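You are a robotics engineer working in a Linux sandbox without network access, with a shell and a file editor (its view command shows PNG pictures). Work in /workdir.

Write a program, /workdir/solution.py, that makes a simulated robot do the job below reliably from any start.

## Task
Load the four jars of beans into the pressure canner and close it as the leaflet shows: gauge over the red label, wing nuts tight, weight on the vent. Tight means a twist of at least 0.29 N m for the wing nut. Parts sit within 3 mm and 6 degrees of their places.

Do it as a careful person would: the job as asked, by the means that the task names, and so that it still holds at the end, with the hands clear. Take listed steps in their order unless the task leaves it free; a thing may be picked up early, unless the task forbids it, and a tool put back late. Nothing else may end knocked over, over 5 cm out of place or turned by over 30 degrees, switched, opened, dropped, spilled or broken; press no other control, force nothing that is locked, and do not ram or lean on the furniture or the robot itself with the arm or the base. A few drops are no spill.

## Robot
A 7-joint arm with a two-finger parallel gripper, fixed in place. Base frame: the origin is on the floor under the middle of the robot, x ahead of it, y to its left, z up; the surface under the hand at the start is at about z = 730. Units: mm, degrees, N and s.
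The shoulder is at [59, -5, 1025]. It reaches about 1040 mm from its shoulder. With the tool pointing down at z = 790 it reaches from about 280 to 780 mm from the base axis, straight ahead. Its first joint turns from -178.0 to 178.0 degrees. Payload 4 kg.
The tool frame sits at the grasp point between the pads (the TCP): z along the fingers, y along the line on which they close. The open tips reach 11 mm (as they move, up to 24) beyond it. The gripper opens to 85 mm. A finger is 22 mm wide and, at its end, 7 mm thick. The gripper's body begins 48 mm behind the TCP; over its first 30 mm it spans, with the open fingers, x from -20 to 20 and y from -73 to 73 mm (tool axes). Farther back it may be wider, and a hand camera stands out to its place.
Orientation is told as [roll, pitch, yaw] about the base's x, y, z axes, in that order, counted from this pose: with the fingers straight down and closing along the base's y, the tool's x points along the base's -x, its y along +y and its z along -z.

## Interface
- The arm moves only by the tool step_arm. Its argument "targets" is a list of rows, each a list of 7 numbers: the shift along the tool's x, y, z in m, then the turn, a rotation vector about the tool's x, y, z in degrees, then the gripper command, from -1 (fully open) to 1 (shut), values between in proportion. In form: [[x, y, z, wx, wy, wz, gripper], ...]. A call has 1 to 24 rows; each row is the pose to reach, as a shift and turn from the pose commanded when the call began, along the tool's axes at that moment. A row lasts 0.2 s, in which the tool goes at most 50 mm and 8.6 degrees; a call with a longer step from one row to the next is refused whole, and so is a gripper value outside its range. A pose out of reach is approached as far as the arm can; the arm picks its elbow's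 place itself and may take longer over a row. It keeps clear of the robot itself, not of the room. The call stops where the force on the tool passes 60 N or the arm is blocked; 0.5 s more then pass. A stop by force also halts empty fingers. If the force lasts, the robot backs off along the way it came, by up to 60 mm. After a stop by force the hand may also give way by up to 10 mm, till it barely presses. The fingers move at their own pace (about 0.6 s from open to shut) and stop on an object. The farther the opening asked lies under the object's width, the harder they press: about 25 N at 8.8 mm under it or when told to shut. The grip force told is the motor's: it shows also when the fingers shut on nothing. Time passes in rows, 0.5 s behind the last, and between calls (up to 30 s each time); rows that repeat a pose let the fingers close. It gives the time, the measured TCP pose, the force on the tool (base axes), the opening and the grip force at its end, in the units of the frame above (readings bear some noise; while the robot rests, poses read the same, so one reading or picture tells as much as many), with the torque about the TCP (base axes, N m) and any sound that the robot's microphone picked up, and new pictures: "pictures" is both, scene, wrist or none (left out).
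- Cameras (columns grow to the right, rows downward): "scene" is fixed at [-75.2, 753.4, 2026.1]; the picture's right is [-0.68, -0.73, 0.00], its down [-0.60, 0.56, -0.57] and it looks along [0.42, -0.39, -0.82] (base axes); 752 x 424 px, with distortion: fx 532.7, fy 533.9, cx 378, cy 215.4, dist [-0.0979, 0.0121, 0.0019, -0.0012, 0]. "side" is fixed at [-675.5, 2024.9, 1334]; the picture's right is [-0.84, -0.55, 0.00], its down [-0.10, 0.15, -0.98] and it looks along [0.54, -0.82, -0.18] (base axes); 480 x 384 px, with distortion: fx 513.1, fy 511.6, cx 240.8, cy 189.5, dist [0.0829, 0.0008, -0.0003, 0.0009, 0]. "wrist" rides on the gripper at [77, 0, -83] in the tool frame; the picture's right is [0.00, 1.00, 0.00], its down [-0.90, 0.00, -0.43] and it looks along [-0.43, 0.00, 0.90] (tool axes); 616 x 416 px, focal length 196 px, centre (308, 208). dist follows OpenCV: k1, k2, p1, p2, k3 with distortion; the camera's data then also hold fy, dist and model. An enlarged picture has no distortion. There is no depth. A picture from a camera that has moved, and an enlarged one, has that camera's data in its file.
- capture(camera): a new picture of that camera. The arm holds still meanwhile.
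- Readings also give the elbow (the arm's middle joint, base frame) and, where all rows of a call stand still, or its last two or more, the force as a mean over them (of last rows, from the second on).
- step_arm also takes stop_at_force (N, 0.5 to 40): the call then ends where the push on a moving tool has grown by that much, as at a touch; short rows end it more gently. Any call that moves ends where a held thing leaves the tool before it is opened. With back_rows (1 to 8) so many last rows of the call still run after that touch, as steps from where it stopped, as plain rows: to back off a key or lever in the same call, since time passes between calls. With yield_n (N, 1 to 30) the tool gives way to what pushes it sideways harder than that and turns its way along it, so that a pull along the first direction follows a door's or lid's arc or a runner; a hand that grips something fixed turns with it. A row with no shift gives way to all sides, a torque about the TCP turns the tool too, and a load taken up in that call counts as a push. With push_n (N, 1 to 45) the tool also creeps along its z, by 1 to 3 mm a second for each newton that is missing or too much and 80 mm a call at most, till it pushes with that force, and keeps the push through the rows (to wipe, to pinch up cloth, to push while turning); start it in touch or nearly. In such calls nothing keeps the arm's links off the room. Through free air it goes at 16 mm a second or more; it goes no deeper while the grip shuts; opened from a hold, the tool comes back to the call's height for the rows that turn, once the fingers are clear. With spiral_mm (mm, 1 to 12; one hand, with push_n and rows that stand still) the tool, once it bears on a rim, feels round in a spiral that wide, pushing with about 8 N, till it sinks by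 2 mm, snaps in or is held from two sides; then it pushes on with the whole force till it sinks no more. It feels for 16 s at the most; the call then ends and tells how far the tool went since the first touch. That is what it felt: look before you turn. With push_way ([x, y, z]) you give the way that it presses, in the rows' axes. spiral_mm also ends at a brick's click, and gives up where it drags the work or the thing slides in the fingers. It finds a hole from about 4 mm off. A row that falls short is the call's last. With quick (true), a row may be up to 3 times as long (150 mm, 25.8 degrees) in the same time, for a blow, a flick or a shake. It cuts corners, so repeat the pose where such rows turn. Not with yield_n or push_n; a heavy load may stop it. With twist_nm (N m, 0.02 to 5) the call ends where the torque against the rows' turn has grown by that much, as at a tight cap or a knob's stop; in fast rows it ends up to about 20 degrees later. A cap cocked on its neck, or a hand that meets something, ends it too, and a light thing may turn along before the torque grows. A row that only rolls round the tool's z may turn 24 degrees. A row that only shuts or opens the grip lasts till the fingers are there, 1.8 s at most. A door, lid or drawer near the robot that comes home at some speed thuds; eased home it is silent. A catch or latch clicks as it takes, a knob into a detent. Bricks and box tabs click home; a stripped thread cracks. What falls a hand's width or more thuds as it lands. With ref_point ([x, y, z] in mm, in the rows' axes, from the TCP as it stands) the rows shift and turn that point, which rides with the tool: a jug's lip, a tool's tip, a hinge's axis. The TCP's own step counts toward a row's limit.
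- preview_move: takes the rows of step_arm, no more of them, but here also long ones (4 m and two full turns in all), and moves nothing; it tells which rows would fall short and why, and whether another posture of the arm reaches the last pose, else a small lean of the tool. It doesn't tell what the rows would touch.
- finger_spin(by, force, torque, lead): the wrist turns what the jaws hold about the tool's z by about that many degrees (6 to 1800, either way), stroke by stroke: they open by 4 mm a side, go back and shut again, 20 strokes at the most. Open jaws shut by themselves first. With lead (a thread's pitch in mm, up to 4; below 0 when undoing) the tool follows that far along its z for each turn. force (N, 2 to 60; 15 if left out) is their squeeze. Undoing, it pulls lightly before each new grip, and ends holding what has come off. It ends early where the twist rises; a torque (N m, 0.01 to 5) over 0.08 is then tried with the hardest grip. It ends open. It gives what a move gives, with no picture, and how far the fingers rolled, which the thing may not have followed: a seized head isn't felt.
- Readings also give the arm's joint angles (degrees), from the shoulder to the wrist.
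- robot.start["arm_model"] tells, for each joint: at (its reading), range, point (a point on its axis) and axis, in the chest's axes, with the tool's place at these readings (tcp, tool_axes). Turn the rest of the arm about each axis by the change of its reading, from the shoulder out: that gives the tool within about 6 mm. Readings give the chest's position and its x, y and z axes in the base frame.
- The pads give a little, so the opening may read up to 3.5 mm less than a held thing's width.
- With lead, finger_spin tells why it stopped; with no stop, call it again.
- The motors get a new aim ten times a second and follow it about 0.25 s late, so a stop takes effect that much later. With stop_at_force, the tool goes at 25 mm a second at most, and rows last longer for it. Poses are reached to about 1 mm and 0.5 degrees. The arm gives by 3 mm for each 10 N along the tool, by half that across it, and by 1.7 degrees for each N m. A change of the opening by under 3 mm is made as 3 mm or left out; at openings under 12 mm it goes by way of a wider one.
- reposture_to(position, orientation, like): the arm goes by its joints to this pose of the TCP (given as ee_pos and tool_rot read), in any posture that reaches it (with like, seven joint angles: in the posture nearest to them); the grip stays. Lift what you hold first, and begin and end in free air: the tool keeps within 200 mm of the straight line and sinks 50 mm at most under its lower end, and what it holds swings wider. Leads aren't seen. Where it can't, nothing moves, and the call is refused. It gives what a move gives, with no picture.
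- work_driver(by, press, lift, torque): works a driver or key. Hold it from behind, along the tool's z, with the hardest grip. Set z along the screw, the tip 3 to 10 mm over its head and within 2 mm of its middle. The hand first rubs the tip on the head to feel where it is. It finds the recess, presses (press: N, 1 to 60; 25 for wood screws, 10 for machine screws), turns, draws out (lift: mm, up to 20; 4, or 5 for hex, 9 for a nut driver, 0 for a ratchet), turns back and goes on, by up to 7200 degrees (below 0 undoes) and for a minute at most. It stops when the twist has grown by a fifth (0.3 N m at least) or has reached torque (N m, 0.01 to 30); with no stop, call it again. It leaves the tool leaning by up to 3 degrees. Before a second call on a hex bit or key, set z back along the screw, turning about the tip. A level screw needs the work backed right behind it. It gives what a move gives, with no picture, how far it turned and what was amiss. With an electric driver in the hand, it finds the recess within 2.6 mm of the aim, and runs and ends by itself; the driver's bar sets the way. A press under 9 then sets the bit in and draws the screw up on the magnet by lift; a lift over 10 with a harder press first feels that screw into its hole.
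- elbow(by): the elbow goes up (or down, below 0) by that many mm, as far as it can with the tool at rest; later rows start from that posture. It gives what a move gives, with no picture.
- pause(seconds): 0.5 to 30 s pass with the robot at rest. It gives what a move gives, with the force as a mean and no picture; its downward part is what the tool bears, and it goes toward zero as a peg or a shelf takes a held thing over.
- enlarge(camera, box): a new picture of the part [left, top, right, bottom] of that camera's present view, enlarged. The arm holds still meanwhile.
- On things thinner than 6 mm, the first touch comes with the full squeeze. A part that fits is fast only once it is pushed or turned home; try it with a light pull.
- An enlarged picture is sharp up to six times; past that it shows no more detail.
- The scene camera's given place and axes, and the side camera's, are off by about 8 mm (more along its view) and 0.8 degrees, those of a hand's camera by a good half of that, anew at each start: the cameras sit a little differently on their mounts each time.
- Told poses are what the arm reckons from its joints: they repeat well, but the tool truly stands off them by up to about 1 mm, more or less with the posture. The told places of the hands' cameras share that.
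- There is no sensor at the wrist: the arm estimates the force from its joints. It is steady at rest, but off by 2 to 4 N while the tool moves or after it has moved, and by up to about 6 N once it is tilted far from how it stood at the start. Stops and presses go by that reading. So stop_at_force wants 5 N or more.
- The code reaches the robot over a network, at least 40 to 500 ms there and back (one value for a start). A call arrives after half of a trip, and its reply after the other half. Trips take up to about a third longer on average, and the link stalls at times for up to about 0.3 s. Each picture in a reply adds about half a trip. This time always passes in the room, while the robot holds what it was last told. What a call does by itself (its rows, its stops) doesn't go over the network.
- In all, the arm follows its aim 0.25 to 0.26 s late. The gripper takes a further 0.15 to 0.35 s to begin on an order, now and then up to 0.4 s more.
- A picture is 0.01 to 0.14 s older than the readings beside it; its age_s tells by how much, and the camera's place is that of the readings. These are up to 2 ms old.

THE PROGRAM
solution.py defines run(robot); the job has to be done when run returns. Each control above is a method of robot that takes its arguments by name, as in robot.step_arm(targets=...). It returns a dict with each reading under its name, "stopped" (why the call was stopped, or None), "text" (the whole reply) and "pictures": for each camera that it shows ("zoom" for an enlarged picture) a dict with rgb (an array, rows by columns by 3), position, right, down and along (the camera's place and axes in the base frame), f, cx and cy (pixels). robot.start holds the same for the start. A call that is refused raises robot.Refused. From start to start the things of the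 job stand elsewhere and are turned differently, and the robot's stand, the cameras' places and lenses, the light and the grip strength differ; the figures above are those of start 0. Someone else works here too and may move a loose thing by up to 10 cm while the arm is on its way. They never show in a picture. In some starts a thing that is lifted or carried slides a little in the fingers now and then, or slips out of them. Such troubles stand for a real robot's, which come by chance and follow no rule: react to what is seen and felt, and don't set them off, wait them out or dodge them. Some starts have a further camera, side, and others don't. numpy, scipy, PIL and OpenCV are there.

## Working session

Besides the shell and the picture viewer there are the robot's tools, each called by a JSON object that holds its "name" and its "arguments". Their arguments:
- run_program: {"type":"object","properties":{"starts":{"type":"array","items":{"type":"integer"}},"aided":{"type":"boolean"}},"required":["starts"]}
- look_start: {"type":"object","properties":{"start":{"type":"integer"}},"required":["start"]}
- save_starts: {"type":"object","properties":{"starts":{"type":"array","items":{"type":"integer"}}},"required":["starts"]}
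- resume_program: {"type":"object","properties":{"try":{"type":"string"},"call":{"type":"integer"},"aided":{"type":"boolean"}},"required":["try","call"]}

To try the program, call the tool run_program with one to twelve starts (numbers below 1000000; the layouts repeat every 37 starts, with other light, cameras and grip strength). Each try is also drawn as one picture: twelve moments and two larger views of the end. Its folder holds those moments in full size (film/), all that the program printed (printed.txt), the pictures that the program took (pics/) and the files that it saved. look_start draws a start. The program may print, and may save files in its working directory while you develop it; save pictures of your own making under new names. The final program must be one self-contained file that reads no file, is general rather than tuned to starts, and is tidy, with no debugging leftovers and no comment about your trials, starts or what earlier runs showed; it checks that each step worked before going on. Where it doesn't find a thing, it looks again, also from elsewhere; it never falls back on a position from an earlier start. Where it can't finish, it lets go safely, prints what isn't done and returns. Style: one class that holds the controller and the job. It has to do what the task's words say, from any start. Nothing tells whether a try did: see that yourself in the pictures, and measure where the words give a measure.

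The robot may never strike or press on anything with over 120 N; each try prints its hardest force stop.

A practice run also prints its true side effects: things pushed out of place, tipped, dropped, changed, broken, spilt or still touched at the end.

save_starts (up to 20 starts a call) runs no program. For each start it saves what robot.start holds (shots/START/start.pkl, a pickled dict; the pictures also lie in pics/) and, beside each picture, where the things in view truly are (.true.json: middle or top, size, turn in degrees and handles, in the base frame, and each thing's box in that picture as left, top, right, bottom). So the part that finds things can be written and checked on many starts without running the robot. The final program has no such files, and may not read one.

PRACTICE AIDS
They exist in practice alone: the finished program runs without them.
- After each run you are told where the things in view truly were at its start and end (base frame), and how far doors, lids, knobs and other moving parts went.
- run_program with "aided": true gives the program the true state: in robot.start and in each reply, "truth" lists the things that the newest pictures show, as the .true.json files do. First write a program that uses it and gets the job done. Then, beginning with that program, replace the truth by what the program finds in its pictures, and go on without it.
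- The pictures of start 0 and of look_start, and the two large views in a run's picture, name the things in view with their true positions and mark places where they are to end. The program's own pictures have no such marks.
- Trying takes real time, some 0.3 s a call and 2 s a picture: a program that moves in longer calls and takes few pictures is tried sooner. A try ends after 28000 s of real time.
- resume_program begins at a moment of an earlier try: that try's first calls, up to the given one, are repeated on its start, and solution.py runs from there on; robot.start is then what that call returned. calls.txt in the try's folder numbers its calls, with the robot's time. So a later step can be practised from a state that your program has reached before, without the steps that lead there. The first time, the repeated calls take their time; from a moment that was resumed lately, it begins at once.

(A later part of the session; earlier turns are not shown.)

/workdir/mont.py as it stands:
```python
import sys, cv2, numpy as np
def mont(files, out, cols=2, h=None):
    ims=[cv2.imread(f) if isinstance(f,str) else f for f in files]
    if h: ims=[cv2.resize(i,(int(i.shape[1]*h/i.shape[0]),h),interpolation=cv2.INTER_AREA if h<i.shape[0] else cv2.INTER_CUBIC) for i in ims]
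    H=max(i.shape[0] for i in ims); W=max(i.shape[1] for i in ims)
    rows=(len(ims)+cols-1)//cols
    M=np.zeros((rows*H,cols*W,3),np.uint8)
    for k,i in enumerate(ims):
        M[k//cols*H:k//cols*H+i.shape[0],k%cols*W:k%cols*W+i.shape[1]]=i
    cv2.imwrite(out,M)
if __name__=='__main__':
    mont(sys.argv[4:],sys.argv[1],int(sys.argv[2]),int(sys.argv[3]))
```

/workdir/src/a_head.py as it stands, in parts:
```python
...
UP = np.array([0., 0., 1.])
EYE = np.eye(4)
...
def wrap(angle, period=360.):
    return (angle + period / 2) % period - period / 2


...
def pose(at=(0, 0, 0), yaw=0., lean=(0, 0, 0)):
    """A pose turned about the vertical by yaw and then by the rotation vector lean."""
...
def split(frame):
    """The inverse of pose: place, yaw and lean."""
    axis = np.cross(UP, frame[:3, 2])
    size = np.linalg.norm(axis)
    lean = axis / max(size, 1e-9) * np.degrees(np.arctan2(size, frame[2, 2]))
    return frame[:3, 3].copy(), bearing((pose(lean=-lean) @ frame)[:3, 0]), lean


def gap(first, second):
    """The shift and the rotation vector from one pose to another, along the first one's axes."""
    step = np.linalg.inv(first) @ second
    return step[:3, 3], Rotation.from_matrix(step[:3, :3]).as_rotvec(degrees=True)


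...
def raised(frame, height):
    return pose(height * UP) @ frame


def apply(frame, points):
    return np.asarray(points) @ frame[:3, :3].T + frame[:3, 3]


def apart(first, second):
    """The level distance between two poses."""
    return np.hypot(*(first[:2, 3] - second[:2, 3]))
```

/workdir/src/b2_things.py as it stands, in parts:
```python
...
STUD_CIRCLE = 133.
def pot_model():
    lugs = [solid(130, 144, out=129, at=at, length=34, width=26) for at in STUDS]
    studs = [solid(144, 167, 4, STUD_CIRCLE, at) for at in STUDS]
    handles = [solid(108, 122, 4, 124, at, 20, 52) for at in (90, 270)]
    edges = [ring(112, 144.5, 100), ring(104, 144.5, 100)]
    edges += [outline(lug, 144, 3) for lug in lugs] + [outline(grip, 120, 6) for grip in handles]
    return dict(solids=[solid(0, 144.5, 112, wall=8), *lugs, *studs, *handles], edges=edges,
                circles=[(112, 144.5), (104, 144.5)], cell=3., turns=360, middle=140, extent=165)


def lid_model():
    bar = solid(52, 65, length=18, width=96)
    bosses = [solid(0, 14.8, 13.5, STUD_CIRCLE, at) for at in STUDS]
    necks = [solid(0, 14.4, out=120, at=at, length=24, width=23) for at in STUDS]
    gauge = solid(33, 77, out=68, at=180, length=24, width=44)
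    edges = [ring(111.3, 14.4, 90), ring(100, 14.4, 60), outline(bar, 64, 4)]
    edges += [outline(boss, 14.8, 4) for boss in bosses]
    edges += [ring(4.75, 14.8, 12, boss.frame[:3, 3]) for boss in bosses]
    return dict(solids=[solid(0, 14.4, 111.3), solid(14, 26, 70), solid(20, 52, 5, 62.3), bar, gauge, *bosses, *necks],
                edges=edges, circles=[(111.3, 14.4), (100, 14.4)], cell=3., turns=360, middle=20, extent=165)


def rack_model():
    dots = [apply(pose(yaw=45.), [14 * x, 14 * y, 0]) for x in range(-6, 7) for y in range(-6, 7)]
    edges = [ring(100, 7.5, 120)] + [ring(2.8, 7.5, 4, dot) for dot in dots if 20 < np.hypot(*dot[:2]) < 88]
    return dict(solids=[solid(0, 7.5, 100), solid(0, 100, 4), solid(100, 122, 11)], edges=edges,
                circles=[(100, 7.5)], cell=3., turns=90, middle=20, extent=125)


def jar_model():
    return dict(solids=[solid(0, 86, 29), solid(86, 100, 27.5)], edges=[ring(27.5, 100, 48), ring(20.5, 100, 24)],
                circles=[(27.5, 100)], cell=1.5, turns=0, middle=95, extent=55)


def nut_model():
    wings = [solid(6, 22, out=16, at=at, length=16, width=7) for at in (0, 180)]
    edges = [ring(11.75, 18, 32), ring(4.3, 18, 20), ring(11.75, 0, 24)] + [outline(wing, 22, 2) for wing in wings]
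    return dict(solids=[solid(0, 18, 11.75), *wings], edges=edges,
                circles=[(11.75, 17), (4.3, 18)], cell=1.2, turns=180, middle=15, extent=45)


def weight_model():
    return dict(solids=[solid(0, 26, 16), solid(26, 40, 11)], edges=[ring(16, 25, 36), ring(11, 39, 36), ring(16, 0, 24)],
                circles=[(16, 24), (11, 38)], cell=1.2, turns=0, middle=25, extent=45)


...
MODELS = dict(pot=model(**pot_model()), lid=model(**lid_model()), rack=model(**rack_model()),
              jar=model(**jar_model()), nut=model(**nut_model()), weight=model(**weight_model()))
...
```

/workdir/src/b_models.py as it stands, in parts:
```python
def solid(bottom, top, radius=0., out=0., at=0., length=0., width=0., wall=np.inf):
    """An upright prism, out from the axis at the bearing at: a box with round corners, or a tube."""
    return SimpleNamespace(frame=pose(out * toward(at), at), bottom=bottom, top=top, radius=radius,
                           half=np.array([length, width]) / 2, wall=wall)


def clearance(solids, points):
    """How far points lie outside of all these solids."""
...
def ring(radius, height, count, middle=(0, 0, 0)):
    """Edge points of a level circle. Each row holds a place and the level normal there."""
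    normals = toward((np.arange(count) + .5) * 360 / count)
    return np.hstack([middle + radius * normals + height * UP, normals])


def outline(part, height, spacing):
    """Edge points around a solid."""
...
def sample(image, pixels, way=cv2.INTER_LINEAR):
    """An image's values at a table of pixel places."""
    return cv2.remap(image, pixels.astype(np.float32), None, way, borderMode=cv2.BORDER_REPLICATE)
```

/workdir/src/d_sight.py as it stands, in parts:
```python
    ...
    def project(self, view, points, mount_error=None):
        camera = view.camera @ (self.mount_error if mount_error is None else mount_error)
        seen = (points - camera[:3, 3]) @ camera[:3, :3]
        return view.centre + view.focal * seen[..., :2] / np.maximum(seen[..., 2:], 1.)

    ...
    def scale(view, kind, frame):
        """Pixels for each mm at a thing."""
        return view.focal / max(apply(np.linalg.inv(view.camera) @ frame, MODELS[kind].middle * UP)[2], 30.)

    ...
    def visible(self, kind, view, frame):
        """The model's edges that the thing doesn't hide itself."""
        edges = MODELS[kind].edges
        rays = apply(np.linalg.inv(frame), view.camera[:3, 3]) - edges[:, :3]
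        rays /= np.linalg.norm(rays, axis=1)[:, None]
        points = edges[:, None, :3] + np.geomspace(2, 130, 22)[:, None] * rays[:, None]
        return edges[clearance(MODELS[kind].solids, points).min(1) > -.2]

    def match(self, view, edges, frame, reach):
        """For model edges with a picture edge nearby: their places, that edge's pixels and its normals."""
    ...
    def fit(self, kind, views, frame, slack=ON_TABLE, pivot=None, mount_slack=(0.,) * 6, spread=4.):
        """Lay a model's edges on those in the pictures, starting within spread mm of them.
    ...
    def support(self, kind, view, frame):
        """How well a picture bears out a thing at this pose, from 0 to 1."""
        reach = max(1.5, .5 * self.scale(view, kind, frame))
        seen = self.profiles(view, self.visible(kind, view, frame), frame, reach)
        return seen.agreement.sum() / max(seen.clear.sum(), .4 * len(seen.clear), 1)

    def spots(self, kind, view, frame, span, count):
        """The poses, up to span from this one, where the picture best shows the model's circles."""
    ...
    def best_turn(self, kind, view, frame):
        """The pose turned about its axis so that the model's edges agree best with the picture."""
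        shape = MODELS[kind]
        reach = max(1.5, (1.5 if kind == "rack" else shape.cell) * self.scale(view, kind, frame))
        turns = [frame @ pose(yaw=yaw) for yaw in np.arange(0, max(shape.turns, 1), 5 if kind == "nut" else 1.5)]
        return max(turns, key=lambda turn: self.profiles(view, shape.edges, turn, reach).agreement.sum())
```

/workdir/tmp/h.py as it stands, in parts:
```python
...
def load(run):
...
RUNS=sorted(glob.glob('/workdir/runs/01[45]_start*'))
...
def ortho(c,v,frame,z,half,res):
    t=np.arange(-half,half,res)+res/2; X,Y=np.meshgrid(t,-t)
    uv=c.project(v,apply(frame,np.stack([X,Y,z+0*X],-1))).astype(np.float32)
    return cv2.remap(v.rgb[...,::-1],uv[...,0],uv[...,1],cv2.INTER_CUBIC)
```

View /workdir/tmp/m.png

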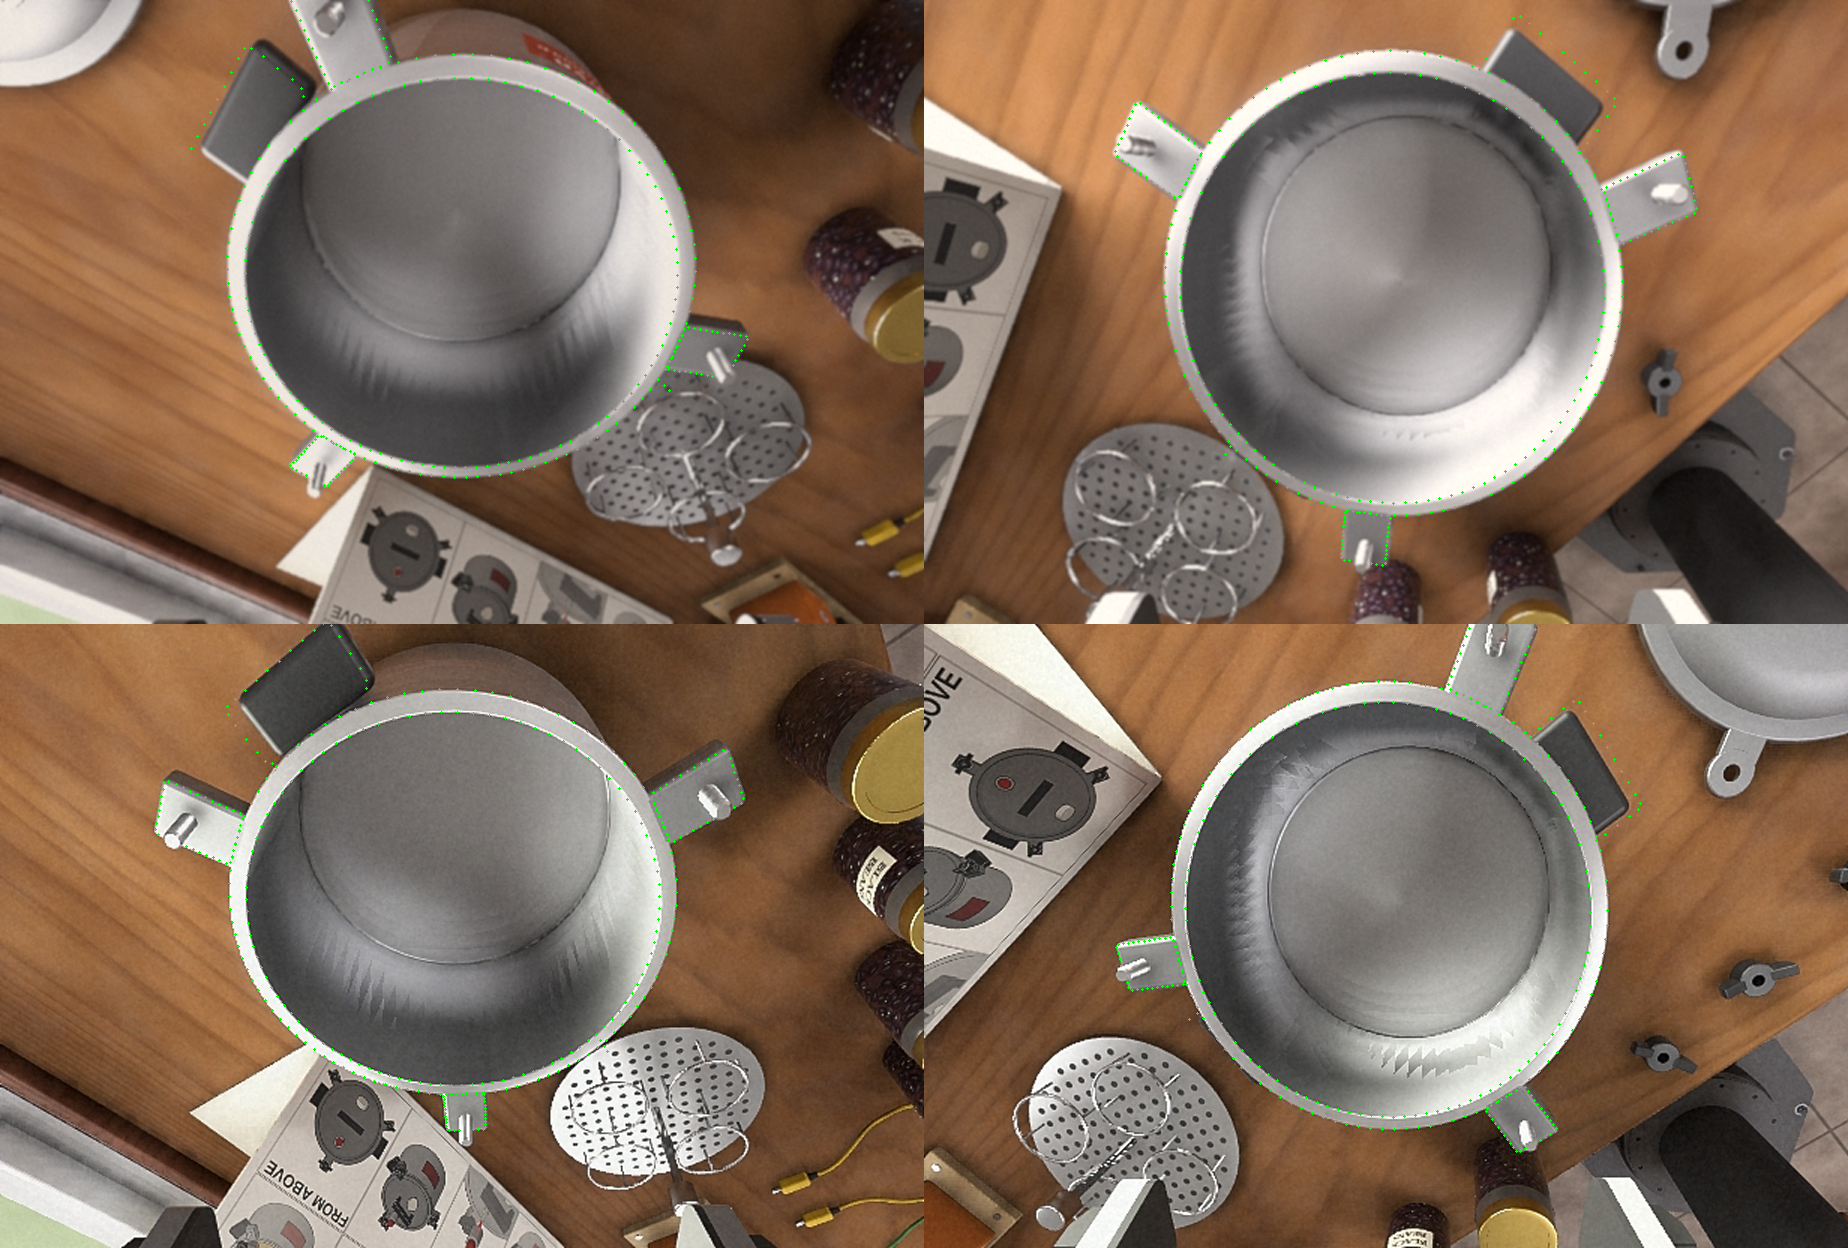

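View /workdir/tmp/mask.png

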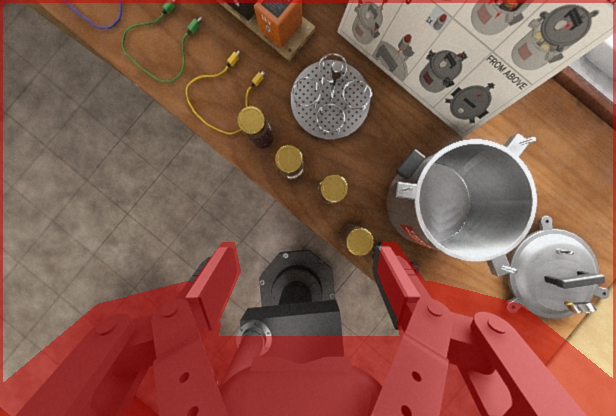

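```bash
cd /workdir; cat >> src/d_sight.py <<'E'

    def sightings(self, kind, view, frame, span, count=3, depth=0.):
        """Likely poses of a thing within span mm of this one and depth mm of its level, the best first."""
        found = []
        for height in np.arange(-depth, depth + 1, 7):
            for spot in self.spots(kind, view, raised(frame, height), span, count):
                spot = self.fit(kind, [view], self.best_turn(kind, view, spot), (30, 30, depth, 0, 0, 10),
                                spread=1.5 * MODELS[kind].cell)
                found.append((self.support(kind, view, spot), spot))
        return sorted(found, key=lambda sighting: -sighting[0])

    def calibrate(self, views, pot):
        """Find the camera's true seat on the hand, and the pot, from pictures of the pot."""
        places = [self.sightings("pot", view, pot, 50, 1, 21)[0][1] for view in views]
        terms = np.vstack([np.hstack([-view.camera[:3, :3], np.eye(3)[:, :2]]) for view in views])
        seen = np.concatenate([place[:3, 3] - self.table * UP for place in places])
        answer = np.linalg.lstsq(terms, seen, rcond=None)[0]
        self.mount_error = pose(answer[:3]) @ self.mount_error
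        pot = pose([*answer[3:], self.table])
        pot = max((self.best_turn("pot", view, pot) for view in views),
                  key=lambda turn: sum(self.support("pot", view, turn) for view in views))
        return self.fit("pot", views, pot, (30, 30, 1, 0, 0, 10), mount_slack=(5, 5, 5, .5, .5, .5))
E
cat > tmp/t2.py <<'E'
from h import *
import time
ims=[]; CAL={}
for run in RUNS:
    c,V,T=load(run); t=time.time()
    P0=[P for k,P in T if k=='pot'][0]; C=[v for v in V if v.tag=='calib']
    P=c.calibrate(C,pose(P0[:3,3]+[10,-10,0]))
    print(run[-8:],np.r_[gap(P0,P)],np.r_[gap(EYE,c.mount_error)],np.array([c.support('pot',v,P) for v in C]),'%.1f'%(time.time()-t))
    CAL[run]=(c.mount_error,P)
pickle.dump(CAL,open('cal.pkl','wb'))
E
cat > tmp/geo.py <<'E'
"pooled residual regression: per edge group radial and z offsets"
from h import *
CAL=pickle.load(open('/workdir/tmp/cal.pkl','rb'))
def pooled(kind,items,groups,mount=False,zfree=False):
    "items: (c, views, frame); groups: name->(edges). linear solve with per-item nuisance"
    names=list(groups); N=2*len(names); H=np.zeros((N,N)); g=np.zeros(N); cnt={n:[0,0] for n in names}
    for c,views,F in items:
        rows=[];res=[]
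        for v in views:
            for gi,n in enumerate(names):
                old=MODELS[kind].edges; MODELS[kind].edges=groups[n]; E=c.visible(kind,v,F); MODELS[kind].edges=old
                if not len(E): continue
                sc=c.scale(v,kind,F); pts,pix,nor=c.match(v,E,F,max(2,RE*sc)); cnt[n][0]+=len(pts); cnt[n][1]+=len(E)
                if not len(pts): continue
                nn=np.array([E[np.argmin(np.linalg.norm(E[:,:3]-p,axis=1)),3:] for p in pts])
                f=lambda P,G=F,M=None:((c.project(v,apply(G,P),M)-pix)*nor).sum(1)
                r=f(pts); J=np.zeros((len(pts),N+10))
                J[:,2*gi]=(f(pts+.01*nn)-r)/.01; J[:,2*gi+1]=(f(pts+.01*UP)-r)/.01
                for k,d in enumerate([pose((.01,0,0)),pose((0,.01,0)),pose(yaw=.01),pose((0,0,.01))]): J[:,N+k]=(f(pts,F@d)-r)/.01
                for k in range(6):
                    e=np.eye(6)[k]*.01; J[:,N+4+k]=(f(pts,F,c.mount_error@pose(e[:3],lean=e[3:]))-r)/.01*mount
                J[:,N+3]*=zfree
                w=1/np.sqrt(1+(r/max(.7,.4*sc))**2); rows.append(J*w[:,None]); res.append(r*w)
        J=np.vstack(rows); r=np.concatenate(res); A=J.T@J+1e-3*np.eye(N+10); b=J.T@r
        S=A[:N,N:]@np.linalg.inv(A[N:,N:]); H+=A[:N,:N]-S@A[N:,:N]; g+=b[:N]-S@b[N:]
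    return names,H,g,cnt
def report(names,H,g,cnt,fix=()):
    H=H+np.diag([1e7 if i in fix else .1 for i in range(len(g))]); x=-np.linalg.solve(H,g); sd=np.sqrt(np.diag(np.linalg.inv(H)))*3
    for i,n in enumerate(names): print('  %-10s dr %.2f (%.2f) dz %.2f (%.2f) found %d/%d'%(n,x[2*i],sd[2*i],x[2*i+1],sd[2*i+1],*cnt[n]))
RE=1.5
def bare(kind,E):
    E=np.vstack(E); return E[clearance(MODELS[kind].solids,E[:,:3]+.8*(E[:,3:]+UP))>0]
if __name__=='__main__':
    items=[]
    for run in RUNS:
        c,V,T=load(run); c.mount_error,P=CAL[run]; P[2,3]=730; C=[v for v in V if v.tag=='calib']
        P=c.fit('pot',C,P,mount_slack=(5,5,5,.5,.5,.5),spread=2); items.append((c,C,P))
    S=MODELS['pot'].solids
    L=bare('pot',[outline(l,144,3) for l in S[1:4]]); end=np.abs((L[:,:2]*L[:,3:5]).sum(1))>100
    G=dict(out=ring(112,144.5,100),inn=ring(104,144.5,100),lugside=L[~end],lugend=L[end],stud=np.vstack([ring(3.5,167,12,s.frame[:3,3]) for s in S[4:7]]))
    r=pooled('pot',items,G,mount=True); report(*r); print(); report(*r,fix=[0])
    ims=[]
    for c,C,P in items[1:4]:
        v=C[1]; ims.append(ortho(c,v,P,112,160,.7))
    for c,C,P in items[1:4]:
        v=C[2]; ims.append(ortho(c,v,P,112,160,.7))
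    mont(ims,'m.png',3)
E
cd tmp; python3 t2.py; python3 geo.py
```

```text
_start19 [-1.52 -0.64 -1.4   0.    0.   -0.39] [-1.07 -6.74 14.32  0.02 -0.03  0.31] [0.78 0.8  0.77 0.72] 4.7
4_start7 [-1.28 -1.08 -1.54  0.    0.    0.22] [ 2.31 -2.83  0.28  0.12  0.17  0.04] [0.82 0.82 0.8  0.82] 4.6
5_start0 [-0.95  0.85 -1.7   0.    0.   -1.09] [ 0.28 -1.17 -0.34  0.3   0.13  0.42] [0.77 0.83 0.79 0.71] 4.5
5_start1 [ 0.23  0.25 -1.5   0.    0.    0.38] [  1.39  -2.94 -15.36   0.05  -0.07   0.22] [0.77 0.8  0.77 0.73] 4.3
5_start2 [ 0.32  1.34 -0.97  0.    0.    0.1 ] [-0.89 -0.31  6.21 -0.14 -0.24  0.39] [0.78 0.81 0.76 0.76] 4.4
5_start3 [-0.34  1.24 -0.33  0.    0.   -0.22] [ 0.43  5.56  1.89 -0.46  0.06  0.34] [0.81 0.83 0.78 0.8 ] 4.4
5_start4 [  -0.19   -1.78   -0.58   -0.     -0.   -119.38] [ 0.62 -0.73 -2.68  0.45  0.02 -0.  ] [0.78 0.78 0.77 0.71] 4.5
5_start5 [ 0.04  0.83 -0.85  0.    0.    0.21] [-0.93  2.21  8.62  0.03  0.39  0.32] [0.79 0.75 0.79 0.74] 4.5
5_start6 [ -1.85  -0.07  -0.14   0.     0.   119.72] [-3.    2.91 11.5   0.08  0.26  0.11] [0.82 0.85 0.84 0.79] 4.6
5_start8 [-0.73 -0.71 -0.48  0.    0.   -0.19] [ 1.78  1.96 -3.86  0.08  0.26  0.07] [0.85 0.85 0.8  0.84] 4.5
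5_start9 [  -3.45    0.21    0.02   -0.     -0.   -119.88] [ 2.81 -1.35 -2.81  0.17 -0.07  0.11] [0.8  0.81 0.82 0.75] 4.5
  out        dr 0.04 (0.12) dz -0.34 (0.30) found 4206/4400
  inn        dr 0.03 (0.11) dz -0.79 (0.29) found 4272/4400
  lugside    dr 0.22 (0.06) dz -0.76 (0.35) found 2661/2851
  lugend     dr 0.54 (0.12) dz -1.05 (0.39) found 1390/1957
  stud       dr -0.12 (0.09) dz -0.33 (0.38) found 1323/1584

  out        dr 0.00 (0.00) dz -0.33 (0.29) found 4206/4400
  inn        dr -0.00 (0.07) dz -0.79 (0.29) found 4272/4400
  lugside    dr 0.22 (0.06) dz -0.76 (0.35) found 2661/2851
  lugend     dr 0.53 (0.11) dz -1.11 (0.35) found 1390/1957
  stud       dr -0.12 (0.09) dz -0.38 (0.35) found 1323/1584
```

View /workdir/tmp/m.png

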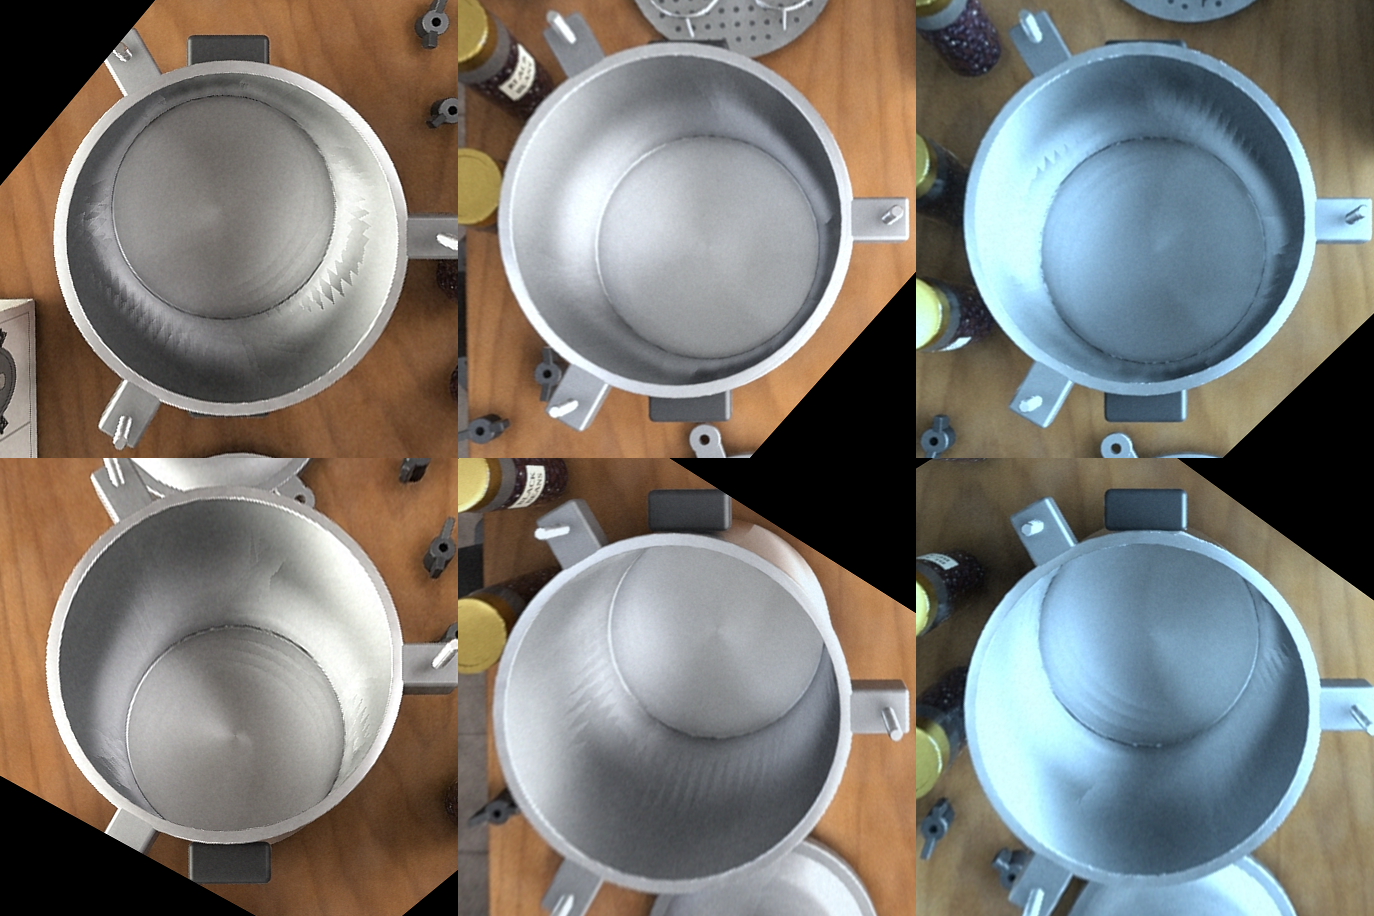

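```bash
cd /workdir; python3 - <<'E'
s=open('src/b2_things.py').read()
s=s.replace("solid(130, 144, out=129, at=at, length=34, width=26)","solid(130, 144, out=129, at=at, length=34.5, width=26.2)")
s=s.replace("solid(108, 122, 4, 124, at, 20, 52)","solid(100, 114, out=124, at=at, length=28, width=56)")
s=s.replace("144.5","144").replace("outline(lug, 144, 3)","outline(lug, 143.6, 3)").replace("outline(grip, 120, 6)","outline(grip, 113, 4)")
open('src/b2_things.py','w').write(s)
E
cd tmp; python3 t2.py; cat > geo2.py <<'E'
from geo import *
import geo
items={k:[] for k in MODELS}
for run in RUNS:
    c,V,T=load(run); c.mount_error,P=CAL[run]; out=[]
    for v in V:
        if not v.tag.startswith('near2'): continue
        kind=v.tag.split()[1]
        P0=min((P for k,P in T if k==kind),key=lambda P:np.linalg.norm(c.project(v,apply(P,MODELS[kind].middle*UP))-[308,208]))
        s=c.sightings(kind,v,pose(P0[:3,3]),40)
        if not s: out.append(kind+' NONE'); continue
        sup,F=s[0]; d=F[:3,3]-P0[:3,3]; dy=wrap(split(F)[1]-split(P0)[1],MODELS[kind].turns or 1e-6)
        out.append('%s %.2f %.1f %.1f %.1f'%(kind[0],sup,d[0],d[1],dy))
        W=[w for w in V if w.tag in('survey2','calib') or w.tag.startswith('near2')]
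        W=[w for w in W if c.support(kind,w,F)>.45 and c.scale(w,kind,F)>.6]
        if W: items[kind].append((c,W,c.fit(kind,W,F,spread=1.5)))
    print(run[-3:],'pot %.1f %.1f'%tuple((P-[Q for k,Q in T if k=='pot'][0])[:2,3]),' | '.join(out))
geo.RE=1.5
S=MODELS['lid'].solids; B=S[5:8]
G=dict(out=ring(111.3,14.4,90),inn=ring(100,14.4,60),bar=outline(S[3],64,4),boss=bare('lid',[outline(b,14.8,4) for b in B]),hole=np.vstack([ring(4.75,14.8,12,b.frame[:3,3]) for b in B]))
print('lid'); report(*pooled('lid',items['lid'],G))
E=MODELS['rack'].edges; print('rack'); report(*pooled('rack',items['rack'],dict(out=E[:120],dots=E[120:],knob=ring(11,122,24))))
print('jar'); report(*pooled('jar',items['jar'],dict(out=ring(27.5,100,48),inn=ring(20.5,100,24))))
print('nut'); report(*pooled('nut',items['nut'],dict(hub=bare('nut',[ring(11.75,18,32)]),hole=ring(4.3,18,20),foot=ring(11.75,0,24))))
print('weight'); report(*pooled('weight',items['weight'],dict(body=ring(16,25,36),knob=ring(11,39,36),foot=ring(16,0,24))))
E
python3 geo2.py
```

```text
_start19 [-1.48 -0.69 -0.93  0.    0.   -0.35] [-1.03 -6.1  14.32  0.12 -0.05  0.36] [0.76 0.78 0.77 0.7 ] 4.3
4_start7 [-1.3  -1.1  -1.21  0.    0.    0.33] [ 2.39 -2.85  0.4   0.13  0.17 -0.01] [0.82 0.78 0.79 0.76] 4.4
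5_start0 [-0.87  0.74 -1.12  0.    0.   -0.75] [ 0.95 -0.76 -0.4   0.37  0.05  0.25] [0.78 0.79 0.81 0.69] 4.6
5_start1 [ 0.36  0.29 -1.28  0.    0.    0.37] [  0.94  -2.24 -15.12   0.18  -0.01   0.27] [0.76 0.77 0.78 0.69] 4.4
5_start2 [ 0.34  1.32 -0.59  0.    0.    0.06] [-0.82 -0.18  6.26 -0.12 -0.26  0.41] [0.74 0.78 0.8  0.71] 4.5
5_start3 [-0.29  1.26  0.07  0.    0.   -0.75] [ 0.32  5.25  1.96 -0.49  0.1   0.26] [0.76 0.78 0.82 0.74] 4.6
5_start4 [-0.21 -1.76 -0.09  0.    0.    0.57] [ 0.53 -0.18 -2.74  0.54  0.03  0.02] [0.77 0.74 0.79 0.67] 4.5
5_start5 [ 0.07  0.85 -0.39  0.    0.    0.16] [-1.03  2.49  8.6   0.08  0.4   0.34] [0.8  0.69 0.81 0.69] 4.5
5_start6 [-1.87 -0.1   0.39  0.    0.   -0.21] [-3.04  3.01 11.43  0.09  0.27  0.11] [0.75 0.8  0.86 0.75] 4.7
5_start8 [-0.74 -0.72 -0.27  0.    0.   -0.27] [ 2.08  2.35 -3.64  0.16  0.19  0.11] [0.84 0.81 0.76 0.81] 4.5
5_start9 [-3.44  0.2   0.39  0.    0.    0.08] [ 2.5  -1.33 -2.8   0.19 -0.02  0.12] [0.79 0.77 0.84 0.69] 4.4
t19 pot -0.5 -1.6 j 0.78 0.5 -0.0 0.0 | r 0.62 -0.2 -0.9 0.3 | n 0.73 0.3 -1.5 1.1 | l 0.79 -0.5 -0.8 0.5 | w 0.75 0.4 -1.0 -0.0 | n 0.79 0.2 -1.9 -0.6 | n 0.76 0.7 -0.9 1.2
rt7 pot 0.3 1.7 j 0.67 -1.2 0.1 0.0 | r 0.68 -0.6 0.6 0.3 | n 0.78 -1.0 0.0 0.1 | n 0.71 -0.7 -0.7 2.0 | n 0.76 -1.4 0.9 0.9 | l 0.84 -1.6 -0.4 -0.3 | w 0.83 -1.0 0.8 0.0
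rt0 pot -0.9 0.7 j 0.73 -0.3 0.4 0.0 | r 0.67 0.5 0.4 -0.6 | n 0.77 1.2 0.7 -0.5 | n 0.77 0.9 1.5 -0.3 | l 0.80 0.0 1.9 0.2 | n 0.70 0.8 0.3 1.5 | w 0.77 0.7 1.7 -0.0
rt1 pot 0.1 0.5 j 0.72 0.3 1.2 -0.0 | r 0.64 0.0 0.3 0.1 | n 0.79 1.7 0.6 -0.6 | n 0.73 1.4 0.6 -1.5 | l 0.78 -0.2 -0.0 0.0 | n 0.78 1.0 1.4 -0.9 | w 0.70 1.5 0.6 -0.0
rt2 pot -0.6 1.2 j 0.70 1.6 1.2 0.0 | r 0.71 -0.1 1.6 0.0 | l 0.80 -0.0 2.9 -0.1 | n 0.76 0.6 1.5 -0.1 | n 0.78 0.3 1.6 0.3 | w 0.86 -0.6 2.1 -0.0 | n 0.75 -0.1 1.6 1.7
rt3 pot -1.2 0.6 j 0.68 -0.0 1.4 -0.0 | r 0.71 -0.8 0.7 -0.3 | n 0.76 -0.7 0.5 1.6 | n 0.79 -0.7 1.2 0.4 | l 0.78 -2.9 1.3 -0.3 | n 0.74 -0.3 0.4 1.0 | w 0.86 -1.0 0.8 0.0
rt4 pot 1.1 -1.4 
rt5 pot -0.5 0.7 j 0.67 -0.0 0.7 0.0 | r 0.70 0.5 1.5 0.1 | n 0.69 0.8 1.3 0.6 | l 0.80 0.0 1.0 0.4 | n 0.73 0.4 0.6 1.4 | n 0.74 0.8 1.9 1.8 | w 0.83 0.8 0.2 -0.0
rt6 pot -1.2 -1.5 j 0.66 -2.5 -2.0 -0.0 | r 0.77 -0.3 -1.8 -0.2 | n 0.80 -0.7 -1.5 -1.1 | n 0.78 -0.2 -1.6 -1.4 | l 0.83 -0.7 -2.2 0.3 | n 0.76 -0.2 -0.3 -0.1 | w 0.83 -0.5 0.3 -0.0
rt8 pot 1.0 0.1 j 0.65 0.4 -0.6 0.0 | r 0.75 0.3 0.2 0.3 | n 0.73 -0.1 -0.3 -1.0 | l 0.86 -0.3 -0.8 0.1 | n 0.76 0.1 0.4 -0.8 | n 0.74 0.8 0.4 -0.5 | w 0.86 0.3 0.4 -0.0
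rt9 pot -2.5 -2.4 j 0.67 -1.6 -2.3 0.0 | r 0.72 -0.9 -1.6 0.0 | n 0.76 -1.0 -1.2 -1.0 | n 0.70 -0.4 -1.1 1.2 | l 0.81 -0.9 -2.4 0.1 | w 0.80 -1.2 -1.1 -0.0 | n 0.81 -1.4 -0.9 -0.4
lid
  out        dr 0.25 (0.08) dz -0.58 (0.19) found 4223/5267
  inn        dr -0.12 (0.10) dz 0.11 (0.24) found 2439/3434
  bar        dr 0.06 (0.10) dz 0.33 (0.23) found 2486/3360
  boss       dr 0.24 (0.11) dz -0.52 (0.24) found 2482/3765
  hole       dr -0.30 (0.12) dz -0.20 (0.26) found 1701/2160
rack
  out        dr 0.28 (0.09) dz -0.53 (0.25) found 3166/3477
  dots       dr -0.02 (0.04) dz -0.58 (0.16) found 11093/12612
  knob       dr -0.11 (0.13) dz -0.13 (0.36) found 564/696
jar
  out        dr 0.00 (0.07) dz 0.64 (0.30) found 1481/1632
  inn        dr 0.73 (0.15) dz 0.22 (0.50) found 610/816
nut
  hub        dr -0.07 (0.03) dz -0.70 (0.17) found 4321/4701
  hole       dr -0.15 (0.04) dz -0.08 (0.17) found 3492/3636
  foot       dr 0.06 (0.08) dz 0.07 (0.37) found 1716/1828
weight
  body       dr -0.17 (0.06) dz 0.21 (0.29) found 1565/1629
  knob       dr -0.08 (0.05) dz -0.60 (0.27) found 1698/1908
  foot       dr -0.08 (0.14) dz -0.72 (0.66) found 622/661
```

```bash
cd /workdir; python3 - <<'E'
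s=open('src/b2_things.py').read()
s=s.replace("ring(111.3, 14.4, 90), ring(100, 14.4, 60), outline(bar, 64, 4)","ring(111.5, 14, 90), ring(100, 14.4, 48), outline(bar, 64.3, 4)")
s=s.replace("solid(0, 14.8, 13.5, STUD_CIRCLE, at)","solid(0, 14.4, 13.7, STUD_CIRCLE, at)").replace("outline(boss, 14.8, 4)","outline(boss, 14.3, 4)").replace("ring(4.75, 14.8, 12,","ring(4.5, 14.5, 16,")
s=s.replace("solid(0, 14.4, 111.3)","solid(0, 14, 111.5)").replace("[(111.3, 14.4), (100, 14.4)]","[(111.5, 14), (100, 14.4)]").replace("solid(0, 14.4, out=120","solid(0, 14, out=120")
s=s.replace("ring(100, 7.5, 120)] + [ring(2.8, 7.5, 4, dot)","ring(100.2, 7, 120)] + [ring(2.8, 7, 4, dot)").replace("solid(0, 7.5, 100)","solid(0, 7, 100)").replace("[(100, 7.5)]","[(100, 7)]")
s=s.replace("solid(86, 100, 27.5)], edges=[ring(27.5, 100, 48), ring(20.5, 100, 24)]","solid(86, 100.5, 27.5)], edges=[ring(27.5, 100.5, 48), ring(21.3, 100.5, 16)]")
s=s.replace("ring(11.75, 18, 32), ring(4.3, 18, 20)","ring(11.7, 17.4, 32), ring(4.15, 18, 20)").replace("solid(0, 18, 11.75)","solid(0, 17.5, 11.7)")
s=s.replace("ring(16, 25, 36), ring(11, 39, 36)","ring(15.85, 25.2, 36), ring(10.9, 38.4, 36)").replace("solid(0, 26, 16), solid(26, 40, 11)","solid(0, 25.2, 15.85), solid(25, 38.5, 10.9)")
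open('src/b2_things.py','w').write(s)
E
cd tmp; python3 t2.py >/dev/null; cat > t3.py <<'E'
from h import *
import time
CAL=pickle.load(open('cal.pkl','rb'))
def colour(c,v,F,pts):
    px=c.project(v,apply(F,pts))[None]; ok=sample(v.clear,px,cv2.INTER_NEAREST)[0]>0
    if ok.sum()<3: return np.full(3,np.nan)
    r=np.log(sample(v.rgb,px)[0][ok]+5.); return np.median(np.c_[r[:,0]-r[:,1],r[:,1]-r[:,2],r[:,1]],0)
PR=dict(pot=ring(108,144,40),lid=ring(106,14,40),rack=ring(95,7,40),jar=ring(14,100,20),nut=ring(8,18,20),weight=ring(6,40,20))
R=[]
for run in RUNS:
    c,V,T=load(run); c.mount_error,P=CAL[run]; t=time.time()
    white=np.median([colour(c,v,P,PR['pot'][:,:3]) for v in V if v.tag=='calib'],0)
    for vi,v in enumerate(V):
        if not v.tag.startswith('survey'): continue
        under=pose([*v.camera[:2,3],730])
        for kind in MODELS:
            S=c.sightings(kind,v,under,480,dict(jar=8,nut=10,weight=5).get(kind,2))
            for sup,F in S:
                d=min([apart(F,Q) for k,Q in T if k==kind]+[999])
                Q=min((Q for k,Q in T if k==kind),key=lambda Q:apart(F,Q))
                R.append((run[-2:],vi,v.tag,kind,d<8,sup,*(colour(c,v,F,PR[kind][:,:3])-white),apart(F,under),wrap(split(F)[1]-split(Q)[1],MODELS[kind].turns or 1e-6)))
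            for k,Q in T:
                px=c.project(v,apply(Q,MODELS[k].middle*UP))
                if k==kind and apart(Q,under)<450 and 20<px[0]<596 and 20<px[1]<400 and v.clear[int(px[1]),int(px[0])] and not any(apart(F,Q)<8 for s,F in S):
                    R.append((run[-2:],vi,v.tag,kind,True,0,0,0,0,apart(Q,under),0))
    print(run,white,time.time()-t)
pickle.dump(R,open('R.pkl','wb'))
E
python3 t3.py; cat > t4.py <<'E'
import pickle,numpy as np
np.set_printoptions(precision=2,suppress=True,linewidth=200)
R=pickle.load(open('R.pkl','rb'))
for kind in 'pot lid rack jar nut weight'.split():
  for tag in('survey','survey2'):
    A=np.array([r[4:] for r in R if r[3]==kind and r[2]==tag],float); t=A[A[:,0]>0]; f=A[A[:,0]==0]; m=t[t[:,1]==0]; t=t[t[:,1]>0]
    print(kind,tag,'true',len(t),np.percentile(t[:,1],[0,10,50]),'missed',len(m),'false',len(f),np.percentile(f[:,1],[50,90,100]) if len(f) else '','badyaw',(abs(t[:,6])>10).sum(),'u',np.nanpercentile(t[:,2],[0,5,95,100]),'v',np.nanpercentile(t[:,3],[0,5,95,100]),'L',np.nanpercentile(t[:,4],[0,100]))
E
python3 t4.py
```

```text
/workdir/runs/014_start19 [0.03 0.02 5.33] 14.058715581893921
/workdir/runs/014_start7 [0.01 0.02 5.27] 13.51859188079834
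/workdir/runs/015_start0 [-0.02 -0.02  5.39] 13.302123785018921
/workdir/runs/015_start1 [-0.24 -0.11  5.42] 13.481806516647339
/workdir/runs/015_start2 [0.   0.03 5.43] 12.964903831481934
/workdir/runs/015_start3 [0.01 0.03 5.36] 13.273116111755371
/workdir/runs/015_start4 [-0.    0.03  5.41] 13.452087163925171
/workdir/runs/015_start5 [0.04 0.02 5.42] 14.393466711044312
/workdir/runs/015_start6 [-0.02 -0.01  5.41] 12.983049154281616
/workdir/runs/015_start8 [-0.01 -0.04  5.32] 12.460680961608887
/workdir/runs/015_start9 [0.01 0.02 5.31] 12.704529523849487
pot survey true 38 [0.66 0.69 0.75] missed 0 false 72 [0.26 0.31 0.41] badyaw 1 u [-0.04 -0.02  0.03  0.12] v [-0.03 -0.02  0.04  0.11] L [-0.23  0.29]
pot survey2 true 30 [0.66 0.7  0.76] missed 0 false 80 [0.23 0.3  0.34] badyaw 1 u [-0.04 -0.03  0.08  0.1 ] v [-0.03 -0.02  0.11  0.11] L [-0.17  0.29]
lid survey true 29 [0.61 0.71 0.76] missed 1 false 81 [0.27 0.34 0.47] badyaw 0 u [-0.04 -0.02  0.02  0.18] v [-0.03 -0.02  0.01  0.11] L [-0.48  0.22]
lid survey2 true 24 [0.71 0.75 0.79] missed 3 false 86 [0.26 0.34 0.39] badyaw 0 u [-0.04 -0.03  0.02  0.04] v [-0.03 -0.02  0.1   0.11] L [-0.31  0.2 ]
rack survey true 26 [0.31 0.41 0.51] missed 1 false 84 [0.15 0.2  0.24] badyaw 0 u [-0.    0.    0.03  0.03] v [-0.03 -0.02  0.02  0.03] L [-0.86  0.16]
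rack survey2 true 24 [0.53 0.55 0.59] missed 2 false 86 [0.15 0.19 0.23] badyaw 0 u [-0.   -0.    0.03  0.04] v [-0.03 -0.03  0.02  0.03] L [-0.64  0.16]
jar survey true 100 [0.51 0.65 0.75] missed 4 false 340 [0.39 0.52 0.65] badyaw 0 u [-0.    0.13  0.21  0.22] v [0.03 0.55 0.67 0.69] L [-1.14  0.2 ]
jar survey2 true 91 [0.64 0.71 0.8 ] missed 3 false 349 [0.37 0.62 0.78] badyaw 0 u [0.   0.13 0.2  0.22] v [0.02 0.54 0.65 0.68] L [-0.82  0.2 ]
nut survey true 94 [0.4  0.47 0.53] missed 7 false 456 [0.3  0.42 0.53] badyaw 3 u [-0.01  0.01  0.06  0.08] v [-0.04 -0.03  0.04  0.05] L [-1.76 -0.14]
nut survey2 true 95 [0.45 0.57 0.62] missed 5 false 455 [0.26 0.38 0.5 ] badyaw 1 u [-0.04 -0.02  0.02  0.04] v [-0.06 -0.05  0.03  0.04] L [-1.56 -0.1 ]
weight survey true 34 [0.38 0.46 0.56] missed 1 false 241 [0.4  0.52 0.65] badyaw 0 u [0.04 0.27 0.96 0.99] v [0.02 0.03 0.12 0.14] L [-0.93  0.06]
weight survey2 true 39 [0.36 0.56 0.66] missed 0 false 236 [0.39 0.51 0.62] badyaw 0 u [0.04 0.27 0.99 1.07] v [0.01 0.04 0.11 0.14] L [-0.99  0.09]
```

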